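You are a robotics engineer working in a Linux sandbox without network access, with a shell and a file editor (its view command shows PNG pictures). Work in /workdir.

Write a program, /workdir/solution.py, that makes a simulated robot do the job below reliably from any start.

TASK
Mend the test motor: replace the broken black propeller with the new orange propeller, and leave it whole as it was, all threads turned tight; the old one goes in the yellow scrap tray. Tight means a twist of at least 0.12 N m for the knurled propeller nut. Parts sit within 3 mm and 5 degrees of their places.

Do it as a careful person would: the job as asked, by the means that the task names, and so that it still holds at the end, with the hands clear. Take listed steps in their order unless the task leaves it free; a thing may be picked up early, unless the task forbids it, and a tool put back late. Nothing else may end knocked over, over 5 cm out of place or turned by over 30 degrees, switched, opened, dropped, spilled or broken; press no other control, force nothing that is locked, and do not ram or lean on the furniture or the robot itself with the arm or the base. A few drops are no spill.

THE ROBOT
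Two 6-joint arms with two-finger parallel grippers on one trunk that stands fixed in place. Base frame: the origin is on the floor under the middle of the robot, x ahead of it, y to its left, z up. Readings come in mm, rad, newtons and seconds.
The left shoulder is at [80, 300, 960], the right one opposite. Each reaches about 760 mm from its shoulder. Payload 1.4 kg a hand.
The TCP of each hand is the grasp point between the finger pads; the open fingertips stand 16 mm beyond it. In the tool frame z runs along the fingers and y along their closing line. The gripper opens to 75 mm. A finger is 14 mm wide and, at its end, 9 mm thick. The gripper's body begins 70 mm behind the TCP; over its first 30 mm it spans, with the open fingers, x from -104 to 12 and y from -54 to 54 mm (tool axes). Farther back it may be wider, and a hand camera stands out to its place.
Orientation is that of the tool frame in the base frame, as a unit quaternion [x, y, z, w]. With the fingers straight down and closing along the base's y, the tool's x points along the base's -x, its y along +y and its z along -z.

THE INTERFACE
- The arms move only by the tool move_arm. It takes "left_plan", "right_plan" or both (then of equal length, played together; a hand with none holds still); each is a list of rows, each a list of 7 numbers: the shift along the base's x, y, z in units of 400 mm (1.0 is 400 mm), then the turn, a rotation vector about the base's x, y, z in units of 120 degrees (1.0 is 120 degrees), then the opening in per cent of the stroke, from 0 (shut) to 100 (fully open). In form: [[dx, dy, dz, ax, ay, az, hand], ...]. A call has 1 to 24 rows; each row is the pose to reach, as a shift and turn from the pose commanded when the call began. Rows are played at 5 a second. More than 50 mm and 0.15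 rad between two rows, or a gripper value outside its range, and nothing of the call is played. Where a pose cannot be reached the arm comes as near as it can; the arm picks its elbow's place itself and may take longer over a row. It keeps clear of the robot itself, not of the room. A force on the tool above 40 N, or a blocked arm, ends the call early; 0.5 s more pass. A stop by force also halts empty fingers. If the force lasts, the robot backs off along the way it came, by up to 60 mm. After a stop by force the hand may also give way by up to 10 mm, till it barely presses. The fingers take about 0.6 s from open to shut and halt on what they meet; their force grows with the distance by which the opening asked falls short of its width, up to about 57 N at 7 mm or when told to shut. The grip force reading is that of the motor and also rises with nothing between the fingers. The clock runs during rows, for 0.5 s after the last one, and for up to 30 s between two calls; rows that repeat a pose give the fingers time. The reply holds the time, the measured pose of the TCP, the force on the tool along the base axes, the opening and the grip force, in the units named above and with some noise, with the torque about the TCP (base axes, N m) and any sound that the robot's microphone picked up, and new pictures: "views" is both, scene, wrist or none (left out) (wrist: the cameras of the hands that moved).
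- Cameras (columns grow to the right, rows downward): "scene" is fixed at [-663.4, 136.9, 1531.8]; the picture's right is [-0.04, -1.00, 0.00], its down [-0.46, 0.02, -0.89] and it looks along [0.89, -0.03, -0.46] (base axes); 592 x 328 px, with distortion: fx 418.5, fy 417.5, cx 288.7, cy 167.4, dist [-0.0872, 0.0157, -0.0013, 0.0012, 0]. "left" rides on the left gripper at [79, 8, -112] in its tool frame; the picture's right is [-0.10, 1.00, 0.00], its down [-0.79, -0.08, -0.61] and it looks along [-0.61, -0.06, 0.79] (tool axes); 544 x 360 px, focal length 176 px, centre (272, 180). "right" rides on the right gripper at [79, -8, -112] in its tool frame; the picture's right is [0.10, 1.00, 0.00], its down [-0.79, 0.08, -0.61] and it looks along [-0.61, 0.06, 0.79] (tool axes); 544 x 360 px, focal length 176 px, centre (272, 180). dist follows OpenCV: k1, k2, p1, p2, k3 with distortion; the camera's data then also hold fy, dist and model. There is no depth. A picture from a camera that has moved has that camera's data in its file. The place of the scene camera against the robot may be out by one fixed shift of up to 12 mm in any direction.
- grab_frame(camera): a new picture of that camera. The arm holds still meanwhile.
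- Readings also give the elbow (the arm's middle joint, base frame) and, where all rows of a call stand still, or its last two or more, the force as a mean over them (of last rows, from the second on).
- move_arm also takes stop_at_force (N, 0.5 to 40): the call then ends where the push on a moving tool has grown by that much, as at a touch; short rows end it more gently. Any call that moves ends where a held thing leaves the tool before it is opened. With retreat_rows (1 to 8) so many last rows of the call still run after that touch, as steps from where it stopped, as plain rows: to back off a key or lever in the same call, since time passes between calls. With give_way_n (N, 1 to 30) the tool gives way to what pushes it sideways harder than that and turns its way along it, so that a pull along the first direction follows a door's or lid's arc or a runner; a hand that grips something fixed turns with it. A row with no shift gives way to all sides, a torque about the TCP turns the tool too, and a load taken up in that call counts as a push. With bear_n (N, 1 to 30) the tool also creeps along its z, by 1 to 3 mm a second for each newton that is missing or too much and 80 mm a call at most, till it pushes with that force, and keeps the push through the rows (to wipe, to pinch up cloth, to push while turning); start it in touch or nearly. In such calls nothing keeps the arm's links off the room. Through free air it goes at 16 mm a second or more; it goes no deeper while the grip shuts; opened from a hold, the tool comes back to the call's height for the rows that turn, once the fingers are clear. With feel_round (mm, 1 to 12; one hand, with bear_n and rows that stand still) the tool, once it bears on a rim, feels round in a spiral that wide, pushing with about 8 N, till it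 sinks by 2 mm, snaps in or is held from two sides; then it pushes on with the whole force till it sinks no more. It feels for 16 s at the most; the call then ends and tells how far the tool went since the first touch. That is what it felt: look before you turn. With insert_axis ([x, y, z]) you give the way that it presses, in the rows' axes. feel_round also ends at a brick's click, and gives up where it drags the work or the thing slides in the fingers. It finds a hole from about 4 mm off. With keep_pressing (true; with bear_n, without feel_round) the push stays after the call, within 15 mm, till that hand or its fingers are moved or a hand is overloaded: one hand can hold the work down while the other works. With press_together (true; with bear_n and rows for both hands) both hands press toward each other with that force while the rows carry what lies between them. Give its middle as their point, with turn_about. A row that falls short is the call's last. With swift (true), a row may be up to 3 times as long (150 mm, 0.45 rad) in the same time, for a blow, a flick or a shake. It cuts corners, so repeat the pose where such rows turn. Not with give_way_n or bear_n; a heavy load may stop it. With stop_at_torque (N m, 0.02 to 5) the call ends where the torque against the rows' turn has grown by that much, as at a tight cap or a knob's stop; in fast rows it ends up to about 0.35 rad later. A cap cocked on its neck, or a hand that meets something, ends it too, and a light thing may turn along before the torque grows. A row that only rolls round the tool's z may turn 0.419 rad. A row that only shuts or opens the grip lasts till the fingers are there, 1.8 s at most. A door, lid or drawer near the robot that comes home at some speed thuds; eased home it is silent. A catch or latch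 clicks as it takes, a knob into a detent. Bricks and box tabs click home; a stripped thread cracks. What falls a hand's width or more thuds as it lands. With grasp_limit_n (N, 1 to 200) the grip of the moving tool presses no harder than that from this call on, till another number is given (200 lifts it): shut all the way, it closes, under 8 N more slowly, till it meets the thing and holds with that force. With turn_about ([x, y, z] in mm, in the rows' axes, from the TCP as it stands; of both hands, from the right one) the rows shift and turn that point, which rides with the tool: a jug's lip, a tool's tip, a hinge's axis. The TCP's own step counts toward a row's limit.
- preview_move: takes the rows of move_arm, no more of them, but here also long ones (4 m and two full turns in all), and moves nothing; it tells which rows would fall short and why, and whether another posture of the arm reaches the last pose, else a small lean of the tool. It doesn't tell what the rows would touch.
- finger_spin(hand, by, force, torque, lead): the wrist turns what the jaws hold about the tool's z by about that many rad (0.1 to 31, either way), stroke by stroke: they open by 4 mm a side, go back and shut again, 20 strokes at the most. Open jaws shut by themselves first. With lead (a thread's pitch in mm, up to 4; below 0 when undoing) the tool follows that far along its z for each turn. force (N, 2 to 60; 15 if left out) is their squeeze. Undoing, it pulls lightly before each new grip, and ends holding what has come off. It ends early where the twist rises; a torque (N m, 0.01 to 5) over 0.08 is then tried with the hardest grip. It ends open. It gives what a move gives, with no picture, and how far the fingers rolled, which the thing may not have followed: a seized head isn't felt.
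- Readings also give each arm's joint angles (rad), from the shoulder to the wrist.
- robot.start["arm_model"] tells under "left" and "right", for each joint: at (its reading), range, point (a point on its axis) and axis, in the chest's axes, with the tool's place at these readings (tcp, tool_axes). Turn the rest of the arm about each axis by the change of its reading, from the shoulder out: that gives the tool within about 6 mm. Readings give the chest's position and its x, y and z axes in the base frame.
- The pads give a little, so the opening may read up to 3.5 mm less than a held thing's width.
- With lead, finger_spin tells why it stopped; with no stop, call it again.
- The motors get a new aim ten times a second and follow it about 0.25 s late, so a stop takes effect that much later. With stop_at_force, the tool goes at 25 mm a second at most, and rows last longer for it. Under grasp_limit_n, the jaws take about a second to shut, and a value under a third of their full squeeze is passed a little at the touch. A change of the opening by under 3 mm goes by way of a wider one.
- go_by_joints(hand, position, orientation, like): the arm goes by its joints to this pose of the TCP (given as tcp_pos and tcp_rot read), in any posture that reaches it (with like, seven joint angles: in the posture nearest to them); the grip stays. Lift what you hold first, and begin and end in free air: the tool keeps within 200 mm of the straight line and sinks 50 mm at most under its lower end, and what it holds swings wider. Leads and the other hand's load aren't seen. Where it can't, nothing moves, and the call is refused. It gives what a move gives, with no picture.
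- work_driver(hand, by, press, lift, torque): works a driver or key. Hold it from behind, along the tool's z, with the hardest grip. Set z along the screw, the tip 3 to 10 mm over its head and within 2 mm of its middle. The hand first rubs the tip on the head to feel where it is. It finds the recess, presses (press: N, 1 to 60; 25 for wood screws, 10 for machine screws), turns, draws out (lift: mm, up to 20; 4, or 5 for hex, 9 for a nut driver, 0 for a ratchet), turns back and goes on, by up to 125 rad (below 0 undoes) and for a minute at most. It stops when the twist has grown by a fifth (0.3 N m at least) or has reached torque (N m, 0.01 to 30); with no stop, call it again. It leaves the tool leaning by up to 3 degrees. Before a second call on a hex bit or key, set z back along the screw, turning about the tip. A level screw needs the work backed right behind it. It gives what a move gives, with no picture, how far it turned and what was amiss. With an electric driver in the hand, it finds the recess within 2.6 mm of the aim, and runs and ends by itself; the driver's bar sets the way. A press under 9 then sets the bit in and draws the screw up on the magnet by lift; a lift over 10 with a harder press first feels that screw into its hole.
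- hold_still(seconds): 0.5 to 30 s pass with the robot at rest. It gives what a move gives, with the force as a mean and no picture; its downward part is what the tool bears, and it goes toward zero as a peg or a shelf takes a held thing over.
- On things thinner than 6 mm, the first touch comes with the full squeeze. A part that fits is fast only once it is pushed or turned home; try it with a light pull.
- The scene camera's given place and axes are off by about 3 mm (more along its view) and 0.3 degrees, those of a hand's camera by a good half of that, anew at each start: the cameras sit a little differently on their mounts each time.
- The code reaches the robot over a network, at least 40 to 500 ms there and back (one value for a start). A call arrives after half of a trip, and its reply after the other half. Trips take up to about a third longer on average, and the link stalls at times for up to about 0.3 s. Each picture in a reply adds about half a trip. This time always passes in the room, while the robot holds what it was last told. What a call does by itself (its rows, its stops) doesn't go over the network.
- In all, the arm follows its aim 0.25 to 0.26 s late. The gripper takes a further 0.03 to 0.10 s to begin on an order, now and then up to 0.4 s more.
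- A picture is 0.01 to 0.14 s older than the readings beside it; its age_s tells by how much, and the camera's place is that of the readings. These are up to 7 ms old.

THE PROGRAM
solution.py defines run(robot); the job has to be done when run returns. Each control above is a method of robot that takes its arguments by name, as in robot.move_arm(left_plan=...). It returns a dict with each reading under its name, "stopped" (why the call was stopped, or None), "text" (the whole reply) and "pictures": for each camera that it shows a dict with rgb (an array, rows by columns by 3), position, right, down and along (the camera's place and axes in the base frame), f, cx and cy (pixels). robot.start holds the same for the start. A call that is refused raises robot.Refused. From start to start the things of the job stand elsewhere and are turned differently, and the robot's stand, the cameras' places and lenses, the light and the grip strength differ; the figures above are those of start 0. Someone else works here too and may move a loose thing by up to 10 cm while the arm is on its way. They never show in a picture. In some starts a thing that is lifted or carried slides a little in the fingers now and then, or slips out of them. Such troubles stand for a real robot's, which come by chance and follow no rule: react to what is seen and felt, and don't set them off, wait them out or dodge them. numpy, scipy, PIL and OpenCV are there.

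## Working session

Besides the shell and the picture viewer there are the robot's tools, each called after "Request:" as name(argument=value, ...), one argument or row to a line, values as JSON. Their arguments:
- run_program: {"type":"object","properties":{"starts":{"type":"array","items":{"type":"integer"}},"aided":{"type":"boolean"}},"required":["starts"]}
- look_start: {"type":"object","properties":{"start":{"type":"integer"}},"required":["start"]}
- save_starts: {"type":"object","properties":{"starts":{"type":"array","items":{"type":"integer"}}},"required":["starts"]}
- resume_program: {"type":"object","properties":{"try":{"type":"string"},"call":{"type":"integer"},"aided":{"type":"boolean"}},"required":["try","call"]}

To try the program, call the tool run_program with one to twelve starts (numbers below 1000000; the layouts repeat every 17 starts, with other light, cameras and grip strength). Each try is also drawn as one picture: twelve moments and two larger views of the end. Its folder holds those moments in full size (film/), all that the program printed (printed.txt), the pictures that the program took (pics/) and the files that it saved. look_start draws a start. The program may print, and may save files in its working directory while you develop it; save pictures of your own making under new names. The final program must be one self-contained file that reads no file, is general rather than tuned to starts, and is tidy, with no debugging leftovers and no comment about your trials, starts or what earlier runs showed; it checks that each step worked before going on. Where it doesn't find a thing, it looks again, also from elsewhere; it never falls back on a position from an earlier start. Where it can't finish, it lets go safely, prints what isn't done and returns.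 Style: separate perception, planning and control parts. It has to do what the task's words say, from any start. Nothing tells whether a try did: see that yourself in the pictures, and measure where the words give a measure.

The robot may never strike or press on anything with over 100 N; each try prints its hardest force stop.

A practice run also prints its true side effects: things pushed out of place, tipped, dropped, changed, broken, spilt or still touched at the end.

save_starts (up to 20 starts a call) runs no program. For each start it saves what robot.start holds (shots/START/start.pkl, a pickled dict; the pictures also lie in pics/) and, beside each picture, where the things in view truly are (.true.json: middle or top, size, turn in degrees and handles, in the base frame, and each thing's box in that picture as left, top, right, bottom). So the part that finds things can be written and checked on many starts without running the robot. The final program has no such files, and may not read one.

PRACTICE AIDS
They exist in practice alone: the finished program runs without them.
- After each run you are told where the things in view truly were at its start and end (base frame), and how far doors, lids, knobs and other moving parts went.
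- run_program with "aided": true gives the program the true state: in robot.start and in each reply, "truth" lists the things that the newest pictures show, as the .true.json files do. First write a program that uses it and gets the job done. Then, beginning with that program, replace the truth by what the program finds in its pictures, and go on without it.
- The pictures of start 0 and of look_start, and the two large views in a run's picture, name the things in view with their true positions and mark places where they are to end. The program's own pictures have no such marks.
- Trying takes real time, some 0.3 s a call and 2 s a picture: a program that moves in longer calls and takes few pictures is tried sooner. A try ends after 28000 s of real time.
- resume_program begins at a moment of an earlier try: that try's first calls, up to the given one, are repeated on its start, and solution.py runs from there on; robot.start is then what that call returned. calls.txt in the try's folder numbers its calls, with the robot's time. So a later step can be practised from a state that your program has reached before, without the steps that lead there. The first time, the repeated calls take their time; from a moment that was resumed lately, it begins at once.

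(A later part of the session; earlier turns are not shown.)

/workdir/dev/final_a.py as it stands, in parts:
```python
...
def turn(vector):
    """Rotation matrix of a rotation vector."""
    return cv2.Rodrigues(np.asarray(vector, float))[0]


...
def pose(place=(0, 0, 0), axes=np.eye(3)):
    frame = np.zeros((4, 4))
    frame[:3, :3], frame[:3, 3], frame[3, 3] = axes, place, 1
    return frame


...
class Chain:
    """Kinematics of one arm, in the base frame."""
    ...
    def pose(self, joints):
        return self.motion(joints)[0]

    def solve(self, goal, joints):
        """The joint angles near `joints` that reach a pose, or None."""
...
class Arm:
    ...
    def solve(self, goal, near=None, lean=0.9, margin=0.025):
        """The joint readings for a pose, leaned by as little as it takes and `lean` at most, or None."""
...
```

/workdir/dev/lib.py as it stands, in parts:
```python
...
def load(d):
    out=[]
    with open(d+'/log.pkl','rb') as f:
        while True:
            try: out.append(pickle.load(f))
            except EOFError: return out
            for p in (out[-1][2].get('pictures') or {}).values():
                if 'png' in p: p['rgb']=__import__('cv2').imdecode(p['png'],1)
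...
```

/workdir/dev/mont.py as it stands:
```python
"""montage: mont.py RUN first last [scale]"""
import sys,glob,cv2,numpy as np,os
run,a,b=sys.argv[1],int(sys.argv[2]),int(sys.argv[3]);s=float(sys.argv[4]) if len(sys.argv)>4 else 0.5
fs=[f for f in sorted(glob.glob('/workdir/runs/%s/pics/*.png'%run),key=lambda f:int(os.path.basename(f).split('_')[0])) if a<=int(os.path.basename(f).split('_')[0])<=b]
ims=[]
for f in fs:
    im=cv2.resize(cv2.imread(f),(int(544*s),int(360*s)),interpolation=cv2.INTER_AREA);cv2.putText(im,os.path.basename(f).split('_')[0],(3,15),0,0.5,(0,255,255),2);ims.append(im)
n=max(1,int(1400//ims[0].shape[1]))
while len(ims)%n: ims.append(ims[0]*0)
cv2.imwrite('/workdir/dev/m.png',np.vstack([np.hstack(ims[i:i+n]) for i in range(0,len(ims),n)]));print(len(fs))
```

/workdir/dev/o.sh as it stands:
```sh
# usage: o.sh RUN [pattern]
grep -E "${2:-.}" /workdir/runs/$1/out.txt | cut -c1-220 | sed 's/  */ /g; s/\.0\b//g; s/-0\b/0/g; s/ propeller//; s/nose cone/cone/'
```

Request:
run_program(
  starts=[17,18,19,20,21,22,23,24,25,26,27,29],
  aided=true,
)

```text
start 17: the program ran to its end; ended at 2111 s after 1257 calls; force stops 0; side effects: none; picture: runs/042_start17/film.png
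truly, at the start (base frame, mm): orange propeller middle [584.0, 179.0, 771.0], turned -38.0 degrees; red nose cone middle [396.0, 170.0, 871.0], turned -45.0 degrees; broken black propeller middle [389.0, 176.0, 843.0], turned -45.0 degrees; scrap tray top [283.0, 354.0, 744.0], turned -45.0 degrees; yellow scrap tray middle [283.0, 354.0, 755.0], turned -45.0 degrees; propeller leaflet middle [584.0, 440.0, 873.0], turned -48.0 degrees; propeller holder middle [584.0, 179.0, 759.0], turned -38.0 degrees; plywood deck middle [668.0, -138.0, 781.0], turned -45.0 degrees; blue radio battery middle [767.0, -286.0, 752.0], turned -40.0 degrees; yellow servo middle [668.0, 46.0, 763.0], turned -48.0 degrees; white servo horn middle [732.0, 103.0, 757.0], turned -45.0 degrees; grey receiver middle [817.0, -237.0, 752.0], turned -49.0 degrees
truly, at the end (base frame, mm): orange propeller middle [396.0, 169.0, 843.0], turned 35.0 degrees; knurled propeller nut middle [396.0, 170.0, 855.0], turned 138.0 degrees; red nose cone middle [408.0, 309.0, 761.0], turned -9.0 degrees; broken black propeller middle [282.0, 353.0, 749.0], turned 44.0 degrees; scrap tray top [283.0, 353.0, 744.0], turned -45.0 degrees; yellow scrap tray middle [283.0, 353.0, 755.0], turned -45.0 degrees; propeller leaflet middle [599.0, 445.0, 873.0], turned -49.0 degrees; propeller holder middle [585.0, 179.0, 759.0], turned -37.0 degrees; plywood deck middle [668.0, -138.0, 781.0], turned -45.0 degrees; blue radio battery middle [767.0, -286.0, 752.0], turned -40.0 degrees

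start 18: the program ran to its end; ended at 1241 s after 580 calls; force stops 0; side effects: none; picture: runs/042_start18/film.png
truly, at the start (base frame, mm): orange propeller middle [588.0, -147.0, 771.0], turned -104.0 degrees; red nose cone middle [450.0, -60.0, 871.0], turned -90.0 degrees; broken black propeller middle [450.0, -50.0, 843.0], turned -90.0 degrees; scrap tray top [500.0, 150.0, 744.0], turned -90.0 degrees; yellow servo middle [555.0, -340.0, 763.0], turned -93.0 degrees; plywood deck middle [425.0, -470.0, 781.0], turned -90.0 degrees; green servo middle [555.0, -400.0, 763.0], turned -88.0 degrees; yellow scrap tray middle [500.0, 150.0, 755.0], turned -90.0 degrees; red servo middle [555.0, -460.0, 763.0], turned -86.0 degrees; white servo horn middle [640.0, -345.0, 757.0], turned -90.0 degrees; propeller holder middle [588.0, -147.0, 759.0], turned -104.0 degrees; white servo horn middle [640.0, -400.0, 757.0], turned -90.0 degrees; horn holder middle [640.0, -400.0, 748.0], turned -90.0 degrees; black clamp strap middle [595.0, -560.0, 747.0], turned -87.0 degrees; blue radio battery middle [390.0, -645.0, 752.0], turned -85.0 degrees; grey receiver middle [460.0, -645.0, 752.0], turned -94.0 degrees
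truly, at the end (base frame, mm): orange propeller middle [450.0, -60.0, 843.0], turned -89.0 degrees; red nose cone middle [450.0, -60.0, 871.0], turned -31.0 degrees; broken black propeller middle [481.0, 152.0, 749.0], turned -174.0 degrees; scrap tray top [500.0, 150.0, 744.0], turned -90.0 degrees; yellow scrap tray middle [500.0, 150.0, 755.0], turned -90.0 degrees; plywood deck middle [425.0, -470.0, 781.0], turned -90.0 degrees; yellow servo middle [555.0, -340.0, 763.0], turned -93.0 degrees; green servo middle [555.0, -400.0, 763.0], turned -88.0 degrees; red servo middle [555.0, -460.0, 763.0], turned -86.0 degrees; propeller holder middle [588.0, -147.0, 759.0], turned -104.0 degrees; white servo horn middle [640.0, -345.0, 757.0], turned -90.0 degrees; white servo horn middle [640.0, -400.0, 757.0], turned -90.0 degrees; horn holder middle [640.0, -400.0, 748.0], turned -90.0 degrees; white servo horn middle [640.0, -455.0, 757.0], turned -90.0 degrees; blue radio battery middle [390.0, -645.0, 752.0], turned -85.0 degrees; grey receiver middle [460.0, -645.0, 752.0], turned -94.0 degrees

start 19: the program ran to its end; ended at 1062 s after 538 calls; force stops 0; side effects: none; picture: runs/042_start19/film.png
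truly, at the start (base frame, mm): orange propeller middle [563.0, -184.0, 771.0], turned -86.0 degrees; red nose cone middle [450.0, -160.0, 871.0], turned -90.0 degrees; broken black propeller middle [450.0, -150.0, 843.0], turned -90.0 degrees; scrap tray top [500.0, 50.0, 744.0], turned -90.0 degrees; propeller holder middle [563.0, -184.0, 759.0], turned -86.0 degrees; yellow servo middle [555.0, -440.0, 763.0], turned -93.0 degrees; green servo middle [555.0, -500.0, 763.0], turned -88.0 degrees; yellow scrap tray middle [500.0, 50.0, 755.0], turned -90.0 degrees; plywood deck middle [425.0, -570.0, 781.0], turned -90.0 degrees; red servo middle [555.0, -560.0, 763.0], turned -86.0 degrees; horn holder middle [640.0, -500.0, 748.0], turned -90.0 degrees; white servo horn middle [640.0, -555.0, 757.0], turned -90.0 degrees; propeller leaflet middle [760.0, -86.0, 873.0], turned -89.0 degrees; black clamp strap middle [595.0, -660.0, 747.0], turned -87.0 degrees
truly, at the end (base frame, mm): orange propeller middle [450.0, -160.0, 843.0], turned -90.0 degrees; red nose cone middle [450.0, -160.0, 871.0], turned -91.0 degrees; broken black propeller middle [502.0, 43.0, 749.0], turned -178.0 degrees; scrap tray top [500.0, 42.0, 744.0], turned -90.0 degrees; yellow scrap tray middle [500.0, 42.0, 755.0], turned -90.0 degrees; yellow servo middle [555.0, -440.0, 763.0], turned -93.0 degrees; propeller holder middle [562.0, -184.0, 759.0], turned -86.0 degrees; plywood deck middle [425.0, -570.0, 781.0], turned -90.0 degrees; green servo middle [555.0, -500.0, 763.0], turned -88.0 degrees; red servo middle [555.0, -560.0, 763.0], turned -86.0 degrees; horn holder middle [640.0, -500.0, 748.0], turned -90.0 degrees

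start 20: the program ran to its end; ended at 1204 s after 575 calls; force stops 0; side effects: none; picture: runs/042_start20/film.png
truly, at the start (base frame, mm): orange propeller middle [584.0, -156.0, 771.0], turned -68.0 degrees; red nose cone middle [450.0, -160.0, 871.0], turned -90.0 degrees; broken black propeller middle [450.0, -150.0, 843.0], turned -90.0 degrees; scrap tray top [500.0, 50.0, 744.0], turned -90.0 degrees; propeller holder middle [584.0, -156.0, 759.0], turned -68.0 degrees; green servo middle [555.0, -500.0, 763.0], turned -88.0 degrees; plywood deck middle [425.0, -570.0, 781.0], turned -90.0 degrees; yellow scrap tray middle [500.0, 50.0, 755.0], turned -90.0 degrees; red servo middle [555.0, -560.0, 763.0], turned -86.0 degrees; horn holder middle [640.0, -500.0, 748.0], turned -90.0 degrees; white servo horn middle [640.0, -555.0, 757.0], turned -90.0 degrees; propeller leaflet middle [777.0, -97.0, 873.0], turned -88.0 degrees; black clamp strap middle [595.0, -660.0, 747.0], turned -87.0 degrees
truly, at the end (base frame, mm): orange propeller middle [450.0, -160.0, 843.0], turned 90.0 degrees; red nose cone middle [450.0, -160.0, 871.0], turned -176.0 degrees; broken black propeller middle [483.0, 54.0, 749.0], turned -179.0 degrees; scrap tray top [500.0, 50.0, 744.0], turned -90.0 degrees; yellow scrap tray middle [500.0, 50.0, 755.0], turned -90.0 degrees; yellow servo middle [555.0, -440.0, 763.0], turned -93.0 degrees; plywood deck middle [425.0, -570.0, 781.0], turned -90.0 degrees; propeller holder middle [583.0, -156.0, 759.0], turned -68.0 degrees; green servo middle [555.0, -500.0, 763.0], turned -88.0 degrees; white servo horn middle [640.0, -445.0, 757.0], turned -90.0 degrees; red servo middle [555.0, -560.0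, 763.0], turned -86.0 degrees; white servo horn middle [640.0, -500.0, 757.0], turned -90.0 degrees; horn holder middle [640.0, -500.0, 748.0], turned -90.0 degrees

start 21: the program ran to its end; ended at 1350 s after 651 calls; force stops 0; side effects: none; picture: runs/042_start21/film.png
truly, at the start (base frame, mm): orange propeller middle [536.0, -23.0, 771.0], turned -103.0 degrees; red nose cone middle [400.0, 40.0, 871.0], turned -90.0 degrees; broken black propeller middle [400.0, 50.0, 843.0], turned -90.0 degrees; scrap tray top [450.0, 250.0, 744.0], turned -90.0 degrees; plywood deck middle [375.0, -370.0, 781.0], turned -90.0 degrees; yellow scrap tray middle [450.0, 250.0, 755.0], turned -90.0 degrees; green servo middle [505.0, -300.0, 763.0], turned -88.0 degrees; red servo middle [505.0, -360.0, 763.0], turned -86.0 degrees; yellow servo middle [505.0, -240.0, 763.0], turned -93.0 degrees; white servo horn middle [590.0, -300.0, 757.0], turned -90.0 degrees; white servo horn middle [590.0, -355.0, 757.0], turned -90.0 degrees; white servo horn middle [590.0, -245.0, 757.0], turned -90.0 degrees; horn holder middle [590.0, -300.0, 748.0], turned -90.0 degrees; black clamp strap middle [545.0, -460.0, 747.0], turned -87.0 degrees; grey receiver middle [410.0, -545.0, 752.0], turned -94.0 degrees; blue radio battery middle [340.0, -545.0, 752.0], turned -85.0 degrees
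truly, at the end (base frame, mm): orange propeller middle [400.0, 41.0, 843.0], turned -90.0 degrees; red nose cone middle [400.0, 40.0, 871.0], turned -90.0 degrees; broken black propeller middle [447.0, 251.0, 749.0], turned -1.0 degrees; scrap tray top [450.0, 250.0, 744.0], turned -90.0 degrees; plywood deck middle [375.0, -370.0, 781.0], turned -90.0 degrees; green servo middle [505.0, -300.0, 763.0], turned -88.0 degrees; red servo middle [505.0, -360.0, 763.0], turned -86.0 degrees; yellow servo middle [505.0, -240.0, 763.0], turned -93.0 degrees; white servo horn middle [590.0, -300.0, 757.0], turned -90.0 degrees; white servo horn middle [590.0, -355.0, 757.0], turned -90.0 degrees; white servo horn middle [590.0, -245.0, 757.0], turned -90.0 degrees; yellow scrap tray middle [450.0, 250.0, 755.0], turned -90.0 degrees; horn holder middle [590.0, -300.0, 748.0], turned -90.0 degrees; black clamp strap middle [545.0, -460.0, 747.0], turned -87.0 degrees; grey receiver middle [410.0, -545.0, 752.0], turned -94.0 degrees; blue radio battery middle [340.0, -545.0, 752.0], turned -85.0 degrees

start 22: the program ran to its end; ended at 1152 s after 553 calls; force stops 0; side effects: none; picture: runs/042_start22/film.png
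truly, at the start (base frame, mm): orange propeller middle [602.0, -167.0, 771.0], turned -74.0 degrees; red nose cone middle [450.0, -110.0, 871.0], turned -90.0 degrees; broken black propeller middle [450.0, -100.0, 843.0], turned -90.0 degrees; scrap tray top [500.0, 100.0, 744.0], turned -90.0 degrees; yellow servo middle [555.0, -390.0, 763.0], turned -93.0 degrees; green servo middle [555.0, -450.0, 763.0], turned -88.0 degrees; plywood deck middle [425.0, -520.0, 781.0], turned -90.0 degrees; yellow scrap tray middle [500.0, 100.0, 755.0], turned -90.0 degrees; propeller holder middle [602.0, -167.0, 759.0], turned -74.0 degrees; red servo middle [555.0, -510.0, 763.0], turned -86.0 degrees; horn holder middle [640.0, -450.0, 748.0], turned -90.0 degrees; black clamp strap middle [595.0, -610.0, 747.0], turned -87.0 degrees; blue radio battery middle [390.0, -695.0, 752.0], turned -85.0 degrees; grey receiver middle [460.0, -695.0, 752.0], turned -94.0 degrees; radio deck leaflet middle [784.0, -520.0, 873.0], turned -90.0 degrees; propeller leaflet middle [773.0, -57.0, 873.0], turned -87.0 degrees
truly, at the end (base frame, mm): orange propeller middle [450.0, -110.0, 843.0], turned -89.0 degrees; red nose cone middle [450.0, -110.0, 871.0], turned -88.0 degrees; broken black propeller middle [482.0, 104.0, 754.0], turned 172.0 degrees; scrap tray top [500.0, 100.0, 744.0], turned -90.0 degrees; yellow scrap tray middle [500.0, 100.0, 755.0], turned -90.0 degrees; yellow servo middle [555.0, -390.0, 763.0], turned -93.0 degrees; plywood deck middle [425.0, -520.0, 781.0], turned -90.0 degrees; green servo middle [555.0, -450.0, 763.0], turned -88.0 degrees; red servo middle [555.0, -510.0, 763.0], turned -86.0 degrees; propeller holder middle [602.0, -167.0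, 759.0], turned -74.0 degrees; white servo horn middle [640.0, -395.0, 757.0], turned -90.0 degrees; horn holder middle [640.0, -450.0, 748.0], turned -90.0 degrees

start 23: the program ran to its end; ended at 1138 s after 540 calls; force stops 0; side effects: prop broken was dropped, not set down; picture: runs/042_start23/film.png
truly, at the start (base frame, mm): orange propeller middle [465.0, 208.0, 771.0], turned -78.0 degrees; red nose cone middle [361.0, 205.0, 871.0], turned -45.0 degrees; broken black propeller middle [354.0, 212.0, 843.0], turned -45.0 degrees; scrap tray top [247.0, 389.0, 744.0], turned -45.0 degrees; propeller holder middle [465.0, 208.0, 759.0], turned -78.0 degrees; propeller leaflet middle [535.0, 461.0, 873.0], turned -45.0 degrees; yellow scrap tray middle [247.0, 389.0, 755.0], turned -45.0 degrees; plywood deck middle [633.0, -103.0, 781.0], turned -45.0 degrees; yellow servo middle [633.0, 81.0, 763.0], turned -48.0 degrees; white servo horn middle [696.0, 138.0, 757.0], turned -45.0 degrees; blue radio battery middle [732.0, -251.0, 752.0], turned -40.0 degrees; green servo middle [675.0, 39.0, 763.0], turned -43.0 degrees; white servo horn middle [735.0, 99.0, 757.0], turned -45.0 degrees; horn holder middle [735.0, 99.0, 748.0], turned -45.0 degrees; grey receiver middle [781.0, -202.0, 752.0], turned -49.0 degrees
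truly, at the end (base frame, mm): orange propeller middle [360.0, 205.0, 843.0], turned -45.0 degrees; red nose cone middle [361.0, 205.0, 871.0], turned -27.0 degrees; broken black propeller middle [266.0, 403.0, 749.0], turned 45.0 degrees; scrap tray top [247.0, 389.0, 744.0], turned -45.0 degrees; yellow scrap tray middle [247.0, 389.0, 755.0], turned -45.0 degrees; propeller holder middle [463.0, 208.0, 759.0], turned -78.0 degrees; propeller leaflet middle [537.0, 462.0, 873.0], turned -44.0 degrees; plywood deck middle [633.0, -103.0, 781.0], turned -45.0 degrees; blue radio battery middle [732.0, -251.0, 752.0], turned -40.0 degrees; yellow servo middle [633.0, 81.0, 763.0], turned -48.0 degrees; grey receiver middle [781.0, -202.0, 752.0], turned -49.0 degrees

start 24: the program ran to its end; ended at 806 s after 372 calls; force stops 0; side effects: none; picture: runs/042_start24/film.png
truly, at the start (base frame, mm): orange propeller middle [483.0, -231.0, 771.0], turned -99.0 degrees; red nose cone middle [400.0, -110.0, 871.0], turned -90.0 degrees; broken black propeller middle [400.0, -100.0, 843.0], turned -90.0 degrees; scrap tray top [450.0, 100.0, 744.0], turned -90.0 degrees; propeller holder middle [483.0, -231.0, 759.0], turned -99.0 degrees; yellow servo middle [505.0, -390.0, 763.0], turned -93.0 degrees; green servo middle [505.0, -450.0, 763.0], turned -88.0 degrees; white servo horn middle [590.0, -395.0, 757.0], turned -90.0 degrees; yellow scrap tray middle [450.0, 100.0, 755.0], turned -90.0 degrees; plywood deck middle [375.0, -520.0, 781.0], turned -90.0 degrees; red servo middle [505.0, -510.0, 763.0], turned -86.0 degrees; horn holder middle [590.0, -450.0, 748.0], turned -90.0 degrees; white servo horn middle [590.0,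 -505.0, 757.0], turned -90.0 degrees; black clamp strap middle [545.0, -610.0, 747.0], turned -87.0 degrees; propeller leaflet middle [709.0, -52.0, 873.0], turned -88.0 degrees; radio deck leaflet middle [734.0, -520.0, 873.0], turned -90.0 degrees
truly, at the end (base frame, mm): orange propeller middle [441.0, -233.0, 745.0], turned -107.0 degrees; knurled propeller nut middle [397.0, -306.0, 746.0], turned 132.0 degrees; red nose cone middle [373.0, -247.0, 761.0], turned 178.0 degrees; broken black propeller middle [450.0, 101.0, 749.0], turned -178.0 degrees; scrap tray top [450.0, 100.0, 744.0], turned -90.0 degrees; yellow scrap tray middle [450.0, 100.0, 755.0], turned -90.0 degrees; propeller holder middle [491.0, -226.0, 759.0], turned -97.0 degrees; yellow servo middle [505.0, -390.0, 763.0], turned -93.0 degrees; green servo middle [505.0, -450.0, 763.0], turned -88.0 degrees; plywood deck middle [375.0, -520.0, 781.0], turned -90.0 degrees; white servo horn middle [590.0, -395.0, 757.0], turned -90.0 degrees; red servo middle [505.0, -510.0, 763.0], turned -86.0 degrees; white servo horn middle [590.0, -450.0, 757.0], turned -90.0 degrees; horn holder middle [590.0, -450.0, 748.0], turned -90.0 degrees; white servo horn middle [590.0, -505.0, 757.0], turned -90.0 degrees; black clamp strap middle [545.0, -610.0, 747.0], turned -87.0 degrees

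start 25: the program ran to its end; ended at 1083 s after 578 calls; force stops 0; side effects: none; picture: runs/042_start25/film.png
truly, at the start (base frame, mm): orange propeller middle [501.0, -16.0, 771.0], turned -102.0 degrees; red nose cone middle [400.0, -60.0, 871.0], turned -90.0 degrees; broken black propeller middle [400.0, -50.0, 843.0], turned -90.0 degrees; scrap tray top [450.0, 150.0, 744.0], turned -90.0 degrees; yellow servo middle [505.0, -340.0, 763.0], turned -93.0 degrees; green servo middle [505.0, -400.0, 763.0], turned -88.0 degrees; plywood deck middle [375.0, -470.0, 781.0], turned -90.0 degrees; yellow scrap tray middle [450.0, 150.0, 755.0], turned -90.0 degrees; red servo middle [505.0, -460.0, 763.0], turned -86.0 degrees; white servo horn middle [590.0, -345.0, 757.0], turned -90.0 degrees; white servo horn middle [590.0, -400.0, 757.0], turned -90.0 degrees; horn holder middle [590.0, -400.0, 748.0], turned -90.0 degrees; white servo horn middle [590.0, -455.0, 757.0], turned -90.0 degrees; black clamp strap middle [545.0, -560.0, 747.0], turned -87.0 degrees; propeller holder middle [501.0, -16.0, 759.0], turned -102.0 degrees; grey receiver middle [410.0, -645.0, 752.0], turned -94.0 degrees
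truly, at the end (base frame, mm):

start 26: the program ran to its end; ended at 944 s after 357 calls; force stops 0; side effects: none; picture: runs/042_start26/film.png
truly, at the start (base frame, mm): orange propeller middle [553.0, -89.0, 771.0], turned -112.0 degrees; red nose cone middle [400.0, 40.0, 871.0], turned -90.0 degrees; broken black propeller middle [400.0, 50.0, 843.0], turned -90.0 degrees; scrap tray top [450.0, 250.0, 744.0], turned -90.0 degrees; plywood deck middle [375.0, -370.0, 781.0], turned -90.0 degrees; yellow scrap tray middle [450.0, 250.0, 755.0], turned -90.0 degrees; green servo middle [505.0, -300.0, 763.0], turned -88.0 degrees; yellow servo middle [505.0, -240.0, 763.0], turned -93.0 degrees; red servo middle [505.0, -360.0, 763.0], turned -86.0 degrees; white servo horn middle [590.0, -300.0, 757.0], turned -90.0 degrees; white servo horn middle [590.0, -245.0, 757.0], turned -90.0 degrees; white servo horn middle [590.0, -355.0, 757.0], turned -90.0 degrees; horn holder middle [590.0, -300.0, 748.0], turned -90.0 degrees; black clamp strap middle [545.0, -460.0, 747.0], turned -87.0 degrees; grey receiver middle [410.0, -545.0, 752.0], turned -94.0 degrees; blue radio battery middle [340.0, -545.0, 752.0], turned -85.0 degrees
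truly, at the end (base frame, mm): orange propeller middle [553.0, -89.0, 771.0], turned -112.0 degrees; knurled propeller nut middle [301.0, 37.0, 746.0], turned -35.0 degrees; red nose cone middle [442.0, 145.0, 761.0], turned 14.0 degrees; broken black propeller middle [400.0, 50.0, 843.0], turned -90.0 degrees; scrap tray top [450.0, 250.0, 744.0], turned -90.0 degrees; plywood deck middle [375.0, -370.0, 781.0], turned -90.0 degrees; green servo middle [505.0, -300.0, 763.0], turned -88.0 degrees; yellow servo middle [505.0, -240.0, 763.0], turned -93.0 degrees; red servo middle [505.0, -360.0, 763.0], turned -86.0 degrees; white servo horn middle [590.0, -300.0, 757.0], turned -90.0 degrees; yellow scrap tray middle [450.0, 250.0, 755.0], turned -90.0 degrees; white servo horn middle [590.0, -245.0, 757.0], turned -90.0 degrees; white servo horn middle [590.0, -355.0, 757.0], turned -90.0 degrees; horn holder middle [590.0, -300.0, 748.0], turned -90.0 degrees; black clamp strap middle [545.0, -460.0, 747.0], turned -87.0 degrees; grey receiver middle [410.0, -545.0, 752.0], turned -94.0 degrees

start 27: the program ran to its end; ended at 1143 s after 576 calls; force stops 0; side effects: none; picture: runs/042_start27/film.png
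truly, at the start (base frame, mm): orange propeller middle [479.0, -93.0, 771.0], turned -95.0 degrees; red nose cone middle [400.0, -60.0, 871.0], turned -90.0 degrees; broken black propeller middle [400.0, -50.0, 843.0], turned -90.0 degrees; scrap tray top [450.0, 150.0, 744.0], turned -90.0 degrees; yellow servo middle [505.0, -340.0, 763.0], turned -93.0 degrees; green servo middle [505.0, -400.0, 763.0], turned -88.0 degrees; yellow scrap tray middle [450.0, 150.0, 755.0], turned -90.0 degrees; plywood deck middle [375.0, -470.0, 781.0], turned -90.0 degrees; red servo middle [505.0, -460.0, 763.0], turned -86.0 degrees; white servo horn middle [590.0, -345.0, 757.0], turned -90.0 degrees; horn holder middle [590.0, -400.0, 748.0], turned -90.0 degrees; propeller holder middle [479.0, -93.0, 759.0], turned -95.0 degrees; black clamp strap middle [545.0, -560.0, 747.0], turned -87.0 degrees; grey receiver middle [410.0, -645.0, 752.0], turned -94.0 degrees; radio deck leaflet middle [734.0, -470.0, 873.0], turned -90.0 degrees; propeller leaflet middle [713.0, 20.0, 873.0], turned -91.0 degrees
truly, at the end (base frame, mm):

start 29: the program ran to its end; ended at 1225 s after 567 calls; force stops 0; side effects: none; picture: runs/042_start29/film.png
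truly, at the start (base frame, mm): orange propeller middle [491.0, 88.0, 771.0], turned -19.0 degrees; red nose cone middle [361.0, 134.0, 871.0], turned -45.0 degrees; broken black propeller middle [354.0, 141.0, 843.0], turned -45.0 degrees; scrap tray top [247.0, 318.0, 744.0], turned -45.0 degrees; propeller leaflet middle [536.0, 402.0, 873.0], turned -43.0 degrees; yellow scrap tray middle [247.0, 318.0, 755.0], turned -45.0 degrees; propeller holder middle [491.0, 88.0, 759.0], turned -19.0 degrees; plywood deck middle [633.0, -173.0, 781.0], turned -45.0 degrees; blue radio battery middle [732.0, -322.0, 752.0], turned -40.0 degrees; yellow servo middle [633.0, 11.0, 763.0], turned -48.0 degrees; white servo horn middle [696.0, 67.0, 757.0], turned -45.0 degrees; grey receiver middle [781.0, -272.0, 752.0], turned -49.0 degrees; green servo middle [675.0, -32.0, 763.0], turned -43.0 degrees; red servo middle [718.0, -74.0, 763.0], turned -41.0 degrees
truly, at the end (base frame, mm): orange propeller middle [361.0, 134.0, 843.0], turned -45.0 degrees; red nose cone middle [361.0, 134.0, 871.0], turned -12.0 degrees; broken black propeller middle [264.0, 333.0, 749.0], turned 44.0 degrees; scrap tray top [247.0, 318.0, 744.0], turned -45.0 degrees; yellow scrap tray middle [247.0, 318.0, 755.0], turned -45.0 degrees; propeller leaflet middle [536.0, 402.0, 873.0], turned -43.0 degrees; plywood deck middle [633.0, -173.0, 781.0], turned -45.0 degrees; propeller holder middle [491.0, 88.0, 759.0], turned -19.0 degrees; blue radio battery middle [732.0, -322.0, 752.0], turned -40.0 degrees; green servo middle [675.0, -32.0, 763.0], turned -43.0 degrees; grey receiver middle [781.0, -272.0, 752.0], turned -49.0 degrees; yellow servo middle [633.0, 11.0, 763.0],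 turned -48.0 degrees; red servo middle [718.0, -74.0, 763.0], turned -41.0 degrees
```

```bash
cd /workdir; for d in runs/042_start*; do r=${d##*/}; echo "== $r $(tail -2 $d/out.txt | tr -s ' \n' ' ' | cut -c1-80)"; sh dev/o.sh $r "DROP|Mishap|FOUND|shove|FAILED|Error" | tail -n +3 | cut -c1-100 | head -9; done
```

```text
== 042_start17 1253 2099 FAILED 1257 2111 END 
 167 365 DROP nut [44.8 12.8 166.1] y-25 t0.5
Mishap: slip.
 177 386 FOUND nut [80.7 52 5.5] y3 t1.2 TRUE [82.7 53 0] y-107 t0 1 2 views 0.78
 302 611 DROP nut [0.4 0.4 162] y26 t0.2
Mishap: slip.
 317 648 FOUND nut [219.5 102 8.3] y-9 t89.3 TRUE [215 96.2 5] y-184 t90 3 4 views 0.70
 402 816 FOUND nut [96.9 -38.4 0.3] y2 t0.7 TRUE [96.2 -39.6 0] y-1 t180 1 2 views 0.68
Mishap: the arm was stopped (stopped in row 2 (left hand): the arm was blocked (hand on something ou
Mishap: the arm was stopped (stopped in row 16 (left hand): the arm was blocked (hand on something o
== 042_start18  577 1232 seated nose cone TRUE [0.0 0.0 110.0] y-31 t0 580 1241 END 
Mishap: there is no room for the orange.
 237 547 DROP orange [131.8 -84.9 80] y75 t2.2
Mishap: slip.
 248 568 FOUND orange [98.7 -106.4 0.2] y86 t0.5 TRUE [98 -106 0.5] y-95 t180 1 2 views 0.96
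 248 568 shove orange [92.4 -188.2 18] y-94 t0[-35 -60.6 0]
 267 620 FOUND orange [70.8 -153.6 0.3] y85 t1.5 TRUE [71 -153 0.5] y-94 t180 1 2 views 0.98
 314 718 DROP nut [-75.5 -124.5 44.1] y95 t0.2
Mishap: slip.
 327 749 FOUND nut [-75.3 -125 1.7] y-1 t0.5 TRUE [-75 -124 0] y72 t0 1 2 views 0.80
== 042_start19  535 1055 seated nose cone TRUE [0.0 0.0 110.0] y-91 t0 538 1062 END 
 169 379 DROP nut [30.7 -135.4 140.6] y0 t0.4
Mishap: slip.
 181 404 FOUND nut [30.5 -134.1 0.1] y1 t0.2 TRUE [31 -134 0] y-179 t0 1 2 views 1.00
 289 601 DROP nut [31 -134.4 137.6] y-14 t0
Mishap: slip.
 300 621 FOUND nut [30.1 -134.1 0.3] y3 t1.1 TRUE [30 -134 0] y-179 t0 1 2 views 1.00
== 042_start20  572 1196 seated nose cone TRUE [0.0 0.0 110.0] y-176 t0 575 1204 END 
 31 84 DROP cone [-30.9 -136.3 21.4] y-90 t0.6
Mishap: slip.
 43 110 FOUND cone [-30.6 -136.1 0.7] y-1 t0.2 TRUE [-31 -136 0] y-178 t0 1 2 views 1.00
Mishap: the arm was stopped (stopped in row 8 (right hand): the held thing left the tool; the comman
 234 532 FOUND orange [-40.6 -105.9 1.9] y175 t0.5 TRUE [-41 -105 0.5] y-5 t180 1 2 views 0.95
 234 532 shove orange [-102.4 -100.8 19.8] y175 t0[-60.6 35 0]
 253 586 FOUND orange [-87.6 -71.8 1.1] y176 t1.3 TRUE [-87 -72 0.5] y-4 t180 1 2 views 0.98
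 302 687 DROP nut [19.6 -109.9 163.9] y15 t0.1
Mishap: slip.
== 042_start21  648 1340 seated nose cone TRUE [0.0 0.0 110.0] y-90 t0 651 1350 END 
 231 528 DROP orange [113.6 -70.4 170.2] y66 t3.1
Mishap: slip.
 241 549 FOUND orange [88.3 -36.5 9.1] y80 t77.3 TRUE [82 -35 4.5] y-99 t84 1 2 views 0.91
 241 549 shove orange [93.4 -34.4 26.9] y-100 t17.2[29.5 -5.4 8]
 265 595 shove orange [94.8 38.1 18] y-100 t0[35 60.6 0]
 286 647 FOUND orange [127.4 21.3 9.5] y80 t85.5 TRUE [122 23 4.5] y-100 t84 1 2 views 0.84
 286 647 shove orange [112.2 24 26.9] y-100 t0[-29.5 5.2 8]
 306 703 FOUND orange [108.2 25.3 1.6] y87 t0.9 TRUE [107 25 0.5] y-93 t180 1 2 views 1.00
 565 1201 DROP cone [40.8 103.5 5.4] y90 t0
== 042_start22  550 1143 seated nose cone TRUE [0.0 0.0 110.0] y-88 t0 553 1152 END 
 178 413 DROP nut [-51.1 -136.6 166.6] y-31 t0.3
Mishap: slip.
 187 430 FOUND nut [-52.7 -137.1 -1.1] y0 t1 TRUE [-52 -137 0] y-64 t0 1 2 views 0.96
 220 494 FOUND black [26.2 222.2 10.6] y-9 t84.8 TRUE [32 214 8.5] y172 t96 1 2 views 0.94
 255 580 FOUND orange [-103.9 -178.3 4.6] y98 t2.4 TRUE [-103 -180 0.5] y98 t0 1 2 views 0.97
 304 678 DROP nut [-55.3 -136.3 137.2] y130 t0
Mishap: slip.
 315 706 FOUND nut [-54.6 -137.6 -1.7] y-1 t0.9 TRUE [-55 -137 0] y-64 t0 1 2 views 0.92
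== 042_start23  537 1130 seated nose cone TRUE [0.0 0.0 110.0] y-72 t0 540 1138 END 
 32 86 DROP cone [19.6 18.5 163.4] y9 t1
Mishap: slip.
 42 108 FOUND cone [118.4 87.6 22.8] y34 t110 TRUE [128.7 70.7 -6] y80 t109 1 2 views 1.00
 197 454 DROP black [84 207.9 165.3] y-180 t1.1
Mishap: slip.
 208 479 FOUND black [84.8 208.8 6] y-180 t4.6 TRUE [72.8 207.2 3.5] y0 t0 1 2 views 0.91
Mishap: the arm was stopped (stopped in row 6 (left hand): the held thing left the tool; the command
 506 1071 FOUND cone [170.5 128.5 0.9] y1 t1.4 TRUE [169.7 128.7 0] y-50 t0 1 2 views 1.00
== 042_start24  370 793 FOUND orange propeller [40.5 -122.0 0.5] y73 t2.8 TRUE [41.0 -123.0 -0.
 223 478 DROP orange [72 -120 163] y80 t2.6
Mishap: slip.
 235 506 FOUND orange [40.1 -121.9 0.2] y73 t3.5 TRUE [41 -123 0.5] y-107 t0 1 2 views 0.96
Mishap: the orange cannot be got hold of.
 352 683 FOUND orange [40.7 -122.7 2] y73 t1.1 TRUE [41 -123 0.5] y-107 t0 1 2 views 0.97
 352 683 shove orange None
Mishap: there is no way to get at the orange.
 358 720 FOUND orange [40.8 -122.2 1.1] y73 t0.8 TRUE [41 -123 0.5] y-107 t0 1 2 views 0.97
 358 720 shove orange None
== 042_start25  575 1075 seated nose cone 578 1083 END 
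 166 369 DROP nut [-39.3 -177.3 165.9] y-35 t0.3
Mishap: slip.
 176 386 FOUND nut [-36.4 -175.8 0.1] y-2 t0.3 TRUE [-36 -175 0] y111 t0 1 2 views 0.92
 215 463 DROP orange [100.9 44.9 45.7] y78 t1.2
Mishap: slip.
 226 482 FOUND orange [61.8 42.2 12] y127 t20.4 TRUE [63 44 8.5] y-54 t159 1 2 views 1.00
== 042_start26 Mishap: the nut is nowhere to be seen. 357 943 END 
 203 496 FOUND nut [-98.3 -2.3 -2.1] y1 t0.4 TRUE [-99 -3 0] y-35 t0 2 3 views 0.76
 214 526 FOUND nut [-98.3 -2.3 -1.7] y2 t0.9 TRUE [-99 -3 0] y-35 t0 2 3 views 0.68
 225 556 FOUND nut [-98.3 -2.5 -2.2] y0 t1.5 TRUE [-99 -3 0] y-35 t0 2 3 views 0.72
 236 587 FOUND nut [-98.4 -2.4 -1.7] y1 t1.2 TRUE [-99 -3 0] y-35 t0 2 3 views 0.88
 249 626 FOUND nut [-98.8 -2.2 -2.2] y1 t0.6 TRUE [-99 -3 0] y-35 t0 3 4 views 0.92
 262 664 FOUND nut [-98.6 -2 -1.7] y0 t1 TRUE [-99 -3 0] y-35 t0 3 4 views 0.96
 275 702 FOUND nut [-98.6 -1.8 0.7] y-5 t0.9 TRUE [-99 -3 0] y-35 t0 3 4 views 0.96
 287 733 FOUND nut [-98.3 -2.3 -2.1] y2 t0.7 TRUE [-99 -3 0] y-35 t0 2 3 views 0.80
Mishap: the black cannot be got hold of.
== 042_start27  573 1136 seated nose cone 576 1143 END 
 237 518 DROP orange [51.1 -15.3 166.3] y95 t2.5
Mishap: slip.
 247 537 FOUND orange [109.1 -16.7 23] y5 t21.9 TRUE [110 -18 21.5] y-175 t158 1 2 views 1.00
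 519 1044 DROP cone [-59.6 -123.5 9.3] y-105 t0.8
Mishap: slip.
== 042_start29  564 1217 seated nose cone TRUE [0.0 0.0 110.0] y-57 t0 567 1225 END 
 285 652 DROP nut [103.8 32.5 4] y-26 t0.3
Mishap: slip.
 297 682 FOUND nut [104.1 32.5 -2.2] y-1 t1.1 TRUE [103.2 32.5 0] y44 t0 1 2 views 0.68
 524 1131 DROP cone [94.2 89.5 28.1] y29 t0.3
Mishap: slip.
 536 1159 FOUND cone [103.6 69.4 -1.4] y-1 t1.8 TRUE [102.5 70 0] y-57 t0 1 2 views 1.00
```

```bash
cd /workdir; sh dev/o.sh 042_start17 | awk '$1+0>=317 || /Mishap/' | grep -v "screw" | cut -c1-200 | sed -n '3,62p'
```

```text
 317 648 FOUND nut [219.5 102 8.3] y-9 t89.3 TRUE [215 96.2 5] y-184 t90 3 4 views 0.70
 321 659 sees nut [216.3 100.5 8.3] y-9 t89.4 TRUE [215 96.2 5] y-184 t90
 324 662 sees nut [216.3 101 8.3] y-7 t89.4 TRUE [215 96.2 5] y-184 t90
 331 671 settle False 6
 335 678 sees nut [215.7 99.1 8.3] y-6 t89.6 TRUE [215 96.2 5] y-184 t90
 338 681 sees nut [214.9 98.8 8.3] y-4 t89.7 TRUE [215 96.2 5] y-184 t90
 345 690 settle False 6
 351 702 sees nut [215.5 96.3 8.4] y-5 t89.8 TRUE [215 96.2 5] y-184 t90
 354 706 sees nut [215.4 96.6 8.5] y-5 t89.9 TRUE [215 96.2 5] y-184 t90
 361 714 settle False 6
 368 734 sees nut [215.4 102.2 8.6] y-5 t90.2 TRUE [215 96.2 5] y-184 t90
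 371 738 sees nut [215.4 101.8 8.6] y-6 t90.2 TRUE [215 96.2 5] y-184 t90
 380 748 settle False 8
 381 750 took nut [213.5 98.4 18.8] y-96 t17.1 askew op 22.3
 384 755 hold [3.7 0.9 11.5] d [0.5 0.4 1.5 0.2 0 0] at [213.4 98.5 49.4] y-7 t89.3 TRUE [212.8 105.4 45] y-187 t90
 384 755 spot nut [93.7 -38.4 4.2] y135 t22.9
 390 797 hold [3.4 0.4 11.3] d [0.5 0.1 0.3 0.1 0 0] at [105.6 -32.9 29.2] y135 t23.3 TRUE [106.8 -33.2 30] y-4 t157
 402 816 FOUND nut [96.9 -38.4 0.3] y2 t0.7 TRUE [96.2 -39.6 0] y-1 t180 1 2 views 0.68
 406 827 sees nut [96.6 -38.5 0.3] y2 t0.7 TRUE [96.2 -39.6 0] y-1 t180
 409 831 sees nut [96.1 -38.4 0.3] y2 t0.7 TRUE [96.2 -39.6 0] y-1 t180
Mishap: the arm was stopped (stopped in row 2 (left hand): the arm was blocked (hand on something outside); the commanded pose is now the measured one).
 416 846 sees nut [96.4 -38.6 0.3] y2 t0.7 TRUE [96.2 -39.6 0] y-1 t180
 419 850 sees nut [95.3 -37.2 0.3] y2 t0.7 TRUE [96.2 -39.6 0] y-1 t180
Mishap: the arm was stopped (stopped in row 16 (left hand): the arm was blocked (hand on something outside); the commanded pose is now the measured one).
 424 862 sees nut [96.2 -38.6 0.3] y2 t0.7 TRUE [96.2 -39.6 0] y-1 t180
 427 866 sees nut [95.7 -38 0.3] y2 t0.7 TRUE [96.2 -39.6 0] y-1 t180
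 434 877 settle False 6
 438 884 sees nut [97.4 -39.2 0.3] y2 t0.6 TRUE [96.2 -39.6 0] y-1 t180
 441 888 sees nut [97.3 -38.9 0.3] y2 t0.6 TRUE [96.2 -39.6 0] y-1 t180
 453 900 settle True 11
 454 902 took nut [97.7 -39.2 19.1] y93 t0.8 square op 22.6
 457 907 hold [0.1 0.2 18.8] d [0.1 0.2 0 0 0 0] at [96.8 -40.4 42.7] y-87 t0.4 TRUE [95.5 -40.3 42] y-1 t180
 461 916 hold [0.2 0.4 18.7] d [0.2 0.2 0 0 0 0] at [0.5 -2.8 142.6] y25 t1.7 TRUE [0.7 -2.1 143] y111 t178
 463 918 hold [0.3 0.4 18.7] d [0.1 0 0 0 0 0] at [-2.9 3 128] y25 t0.9 TRUE [-4.2 2.8 128] y111 t179
 470 926 settle False 7
 470 926 aimed [0 0 132] [3.5 -1.1 128.2] y25 t1.2
 471 928 push 121 -> [2.4 -1.6 127.4] y25 t1.5 [1.4, 1.2, 10.3]
 473 930 hold [0 0.4 18.1] d [0.3 0 0 0 0 0] at [0.1 0.2 128.3] y25 t0.4 TRUE [0.7 0.7 127] y111 t180
 483 941 settle False 10
 483 941 aimed [0 0 132] [1.7 0.1 128.5] y25 t1.3
 484 943 push 121 -> [0.9 0.4 113.2] y25 t1 [0.8, 0.7, 1.2]
 485 944 push 114 -> [0.8 0.3 110] y25 t0.9 [-1.5, 0.3, 2.2]
Mishap: the nut does not get tight.
Mishap: the nut does not get tight.
1253 2099 FAILED
1257 2111 END
```

```bash
cd /workdir; sh dev/o.sh 042_start24 | awk '$1+0>=235 || /Mishap/' | grep -v "screw" | cut -c1-120 | sed -n '2,34p'; sh dev/o.sh 042_start24 "spot"
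```

```text
 235 506 FOUND orange [40.1 -121.9 0.2] y73 t3.5 TRUE [41 -123 0.5] y-107 t0 1 2 views 0.96
 240 532 sees orange [40.2 -122.4 0.5] y73 t3.5 TRUE [41 -123 0.5] y-107 t0
 243 535 sees orange [40.2 -122.3 0.2] y73 t3.7 TRUE [41 -123 0.5] y-107 t0
 250 543 settle False 6
 253 548 sees orange [40.4 -122.6 0.8] y73 t3.4 TRUE [41 -123 0.5] y-107 t0
 256 552 sees orange [40.1 -122.3 0.8] y73 t3.5 TRUE [41 -123 0.5] y-107 t0
 263 560 settle False 6
 266 565 sees orange [40.4 -122.5 1.1] y73 t3.2 TRUE [41 -123 0.5] y-107 t0
 269 568 sees orange [40.2 -122.1 1] y73 t3.5 TRUE [41 -123 0.5] y-107 t0
 276 576 settle False 6
 279 581 sees orange [40.5 -122.5 1.1] y73 t3.1 TRUE [41 -123 0.5] y-107 t0
 282 585 sees orange [40.1 -122.2 1.2] y73 t3.3 TRUE [41 -123 0.5] y-107 t0
 289 593 settle False 6
 292 598 sees orange [40.5 -122.5 1.4] y73 t3 TRUE [41 -123 0.5] y-107 t0
 295 602 sees orange [40.2 -122.4 1.3] y73 t3.1 TRUE [41 -123 0.5] y-107 t0
 302 609 settle False 6
 305 614 sees orange [40.6 -122.5 1.2] y74 t2.9 TRUE [41 -123 0.5] y-107 t0
 308 618 sees orange [40.3 -122.1 1] y73 t2.8 TRUE [41 -123 0.5] y-107 t0
 315 626 settle False 6
 318 631 sees orange [40.7 -122.5 1] y73 t2.5 TRUE [41 -123 0.5] y-107 t0
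 321 634 sees orange [40.2 -122.2 1.1] y73 t2.6 TRUE [41 -123 0.5] y-107 t0
 328 642 settle False 6
 331 648 sees orange [40.7 -122.5 1] y73 t2.5 TRUE [41 -123 0.5] y-107 t0
 334 651 sees orange [40.2 -122.3 1.5] y73 t2.7 TRUE [41 -123 0.5] y-107 t0
 341 659 settle False 6
Mishap: the orange cannot be got hold of.
 352 683 FOUND orange [40.7 -122.7 2] y73 t1.1 TRUE [41 -123 0.5] y-107 t0 1 2 views 0.97
 352 683 shove orange None
Mishap: there is no way to get at the orange.
 358 720 FOUND orange [40.8 -122.2 1.1] y73 t0.8 TRUE [41 -123 0.5] y-107 t0 1 2 views 0.97
 358 720 shove orange None
Mishap: there is no way to get at the orange.
 364 758 FOUND orange [40.7 -122.3 1.2] y73 t0.8 TRUE [41 -123 0.5] y-107 t0 1 2 views 0.97
 27 71 spot cone [-28 -136 0.4] y-90 t0
 167 360 spot nut [-4 -196 0] y-15 t0
 222 472 spot orange [140 20 0] y105 t0
```

```bash
cd /workdir/dev; cat > j.py <<'E'
"""j.py RUN a b: measured joints, commanded joints and force by call"""
from core import *
L=load('../runs/'+sys.argv[1]);a,b=int(sys.argv[2]),int(sys.argv[3]);side='left' if 'left_plan' in L[a][1] else 'right'
ch=Chain(L[0][2],side);T=ch.pose(ch.home);q=ch.home
for i,(n,kw,r) in enumerate(L[:b+1]):
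    m=np.array(r[side+'_joint angles'])[Chain.JOINTS]
    if side+'_plan' in kw:
        row=np.array(kw[side+'_plan'][-1]);T=pose(T[:3,3]+400*row[:3],turn(row[3:6]*np.radians(120))@T[:3,:3])
        if r['stopped']: T=ch.pose(m)
        s=ch.solve(T,m);q=m if s is None else s
    if i>=a: print(i,len(kw.get(side+'_plan',[])),np.round(m,3),np.round((q-m)*1e3).astype(int),np.round(r[side+'_tcp_pos'],1),r[side+'_contact_force'])
E
python j.py 042_start24 242 251; python j.py 042_start17 458 486; python mont.py 042_start24 240 275 0.6
```

```text
242 2 [-0.19  0.68  2.06  0.32  0.95  1.68] [ 4 11  8 -8  6  5] [ 435.8 -238.   781. ] [-0.6, -0.7, 0.8]
243 1 [-0.19  0.68  2.06  0.32  0.95  1.68] [ 4 11  8 -8  6  5] [ 435.8 -238.   781. ] [0.8, -0.4, 1.1]
244 6 [-0.19  0.7   2.06  0.28  0.94  1.68] [  4  32   2 -16  25   5] [ 438.3 -236.2  775.5] [-2.9, -1.0, 6.2]
245 2 [-0.19  0.71  2.06  0.28  0.92  1.67] [  4  42   0 -26  46  -1] [ 438.2 -236.7  775.2] [-3.0, -1.8, 7.6]
246 2 [-0.19  0.71  2.06  0.27  0.92  1.67] [ 10  45   0 -23  61  11] [ 439.3 -235.9  774.9] [-4.5, -1.6, 10.1]
247 2 [-0.19  0.72  2.06  0.26  0.91  1.68] [ 11  49   0 -18  73  10] [ 440.2 -235.6  774.6] [-4.7, -1.8, 12.7]
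248 2 [-0.19  0.72  2.06  0.27  0.91  1.68] [11 55  1 -5 79 11] [ 440.2 -235.6  774.5] [-5.3, -2.3, 11.4]
249 2 [-0.2   0.72  2.05  0.26  0.91  1.68] [ 13  58   5 -11  89  11] [ 440.3 -235.5  774.3] [-5.8, -2.6, 13.3]
250 2 [-0.2   0.72  2.05  0.27  0.9   1.67] [  3   6   6 -10  17   3] [ 440.9 -234.8  776.9] [0.3, -0.3, 1.4]
251 9 [-0.23  0.61  2.05  0.42  0.96  1.63] [ -3 -22  -3   5  13  -2] [ 431.4 -252.9  801.2] [-0.1, 0.6, -0.5]
458 8 [ 0.27  0.95  0.7   1.49  1.59 -0.49] [   3   -2 -112   66    2    6] [495.3 207.3 911.2] [3.5, -0.4, -0.8]
459 17 [0.27 0.34 1.67 1.1  1.59 1.47] [ 14 -11 -67  66  26  19] [394.5 167.7 917.9] [1.8, -0.1, 0.7]
460 2 [0.26 0.37 1.7  1.05 1.59 1.46] [ 12  19 -70  68  19  10] [398.3 167.7 901.2] [-1.9, -0.1, 0.5]
461 1 [0.26 0.38 1.7  1.05 1.59 1.46] [ 12  14 -70  67  19  10] [397.7 168.2 899.2] [-1.6, 1.1, 0.0]
462 3 [0.26 0.39 1.74 1.02 1.59 1.46] [  6  16 -55  59  19   7] [391.7 169.8 884.6] [1.0, -1.1, 3.8]
463 1 [0.26 0.39 1.74 1.02 1.59 1.46] [  6  16 -55  59  19   7] [391.7 169.8 884.6] [0.7, 0.4, 3.6]
464 2 [0.26 0.39 1.74 1.01 1.59 1.46] [  8 -11 -63  55  21  10] [393.1 170.1 885. ] [1.6, -0.9, -0.7]
465 2 [0.26 0.39 1.74 1.01 1.59 1.46] [  5 -12 -66  60  16   9] [393.4 170.  885. ] [1.1, 0.1, -0.9]
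466 2 [0.26 0.39 1.74 1.01 1.59 1.46] [  3 -12 -69  63  12   7] [393.5 170.2 885.1] [-0.1, -0.9, -0.5]
467 2 [0.25 0.38 1.74 1.   1.59 1.46] [  5 -10 -75  69   9   8] [394.4 171.  885.4] [0.1, -0.4, -0.3]
468 2 [0.25 0.38 1.74 1.   1.58 1.45] [  9 -10 -78  71  13  11] [395.1 171.8 886. ] [-0.3, -1.0, -2.0]
469 2 [0.25 0.4  1.72 1.02 1.58 1.45] [ 15  15 -76  76  11   8] [396.1 169.1 886.9] [-2.5, 1.8, 0.5]
470 2 [0.25 0.4  1.73 1.   1.59 1.45] [ 15 -10 -45  60  29  16] [398.2 170.4 884.7] [1.6, -0.6, 2.5]
471 7 [0.25 0.39 1.74 0.99 1.58 1.45] [ 23  31 -23  39  23  12] [397.9 169.8 883.8] [1.4, 1.2, 10.3]
472 6 [0.26 0.4  1.73 1.01 1.58 1.45] [ 17  11 -73  79  23  14] [394.6 168.9 883.9] [-1.9, -0.2, -0.1]
473 1 [0.26 0.4  1.73 1.01 1.58 1.45] [ 17  11 -73  79  23  14] [394.6 168.8 883.9] [-1.1, 1.0, 0.2]
474 2 [0.26 0.4  1.73 1.01 1.59 1.45] [ 14 -11 -64  69  32  19] [395.5 169.8 884.3] [-0.2, 0.5, -0.7]
475 2 [0.26 0.4  1.73 1.01 1.58 1.45] [ 14 -10 -67  73  22  17] [395.4 169.4 884.6] [0.6, 0.2, -1.0]
476 2 [0.26 0.4  1.73 1.01 1.58 1.45] [ 14 -11 -71  76  21  20] [395.2 169.4 884.7] [0.7, 0.0, -0.3]
477 2 [0.26 0.4  1.73 1.01 1.58 1.45] [ 14 -10 -75  79  19  20] [395.  169.3 884.8] [0.3, -0.6, -2.0]
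478 2 [0.26 0.4  1.72 1.03 1.58 1.45] [ 14 -10 -71  71  18  21] [394.1 169.5 886.5] [-0.7, 0.3, -1.1]
479 2 [0.26 0.4  1.72 1.02 1.58 1.46] [ 15 -11 -56  59  17  14] [396.  168.7 886.4] [1.4, -0.3, -0.1]
480 2 [0.26 0.39 1.73 1.02 1.58 1.46] [ 12  -8 -63  74  16  10] [393.3 168.7 885.6] [2.9, -0.4, -0.4]
481 2 [0.26 0.39 1.72 1.03 1.6  1.46] [ 13  -8 -70  65  26  11] [394.4 170.7 888.2] [1.0, 0.0, -0.6]
482 2 [0.26 0.39 1.72 1.02 1.59 1.46] [ 13  -9 -60  63  15  11] [396.2 168.6 887.7] [2.1, -0.9, 0.3]
483 2 [0.26 0.39 1.73 1.01 1.59 1.46] [ 15 -13 -49  56  31  16] [395.8 169.6 884.3] [1.8, -1.5, 0.0]
484 7 [0.26 0.41 1.77 0.96 1.59 1.46] [  6   5 -44  70  12   7] [395.3 170.  868.8] [-0.8, -0.7, 1.2]
485 2 [0.26 0.42 1.77 0.95 1.59 1.46] [  7   6 -50  59  14   7] [395.5 170.5 865.7] [-1.5, -0.3, 2.2]
486 2 [0.26 0.42 1.78 0.94 1.59 1.46] [ 15 -10 -39  53  35  16] [395.4 169.6 865.7] [1.5, 0.2, 2.8]
6
```

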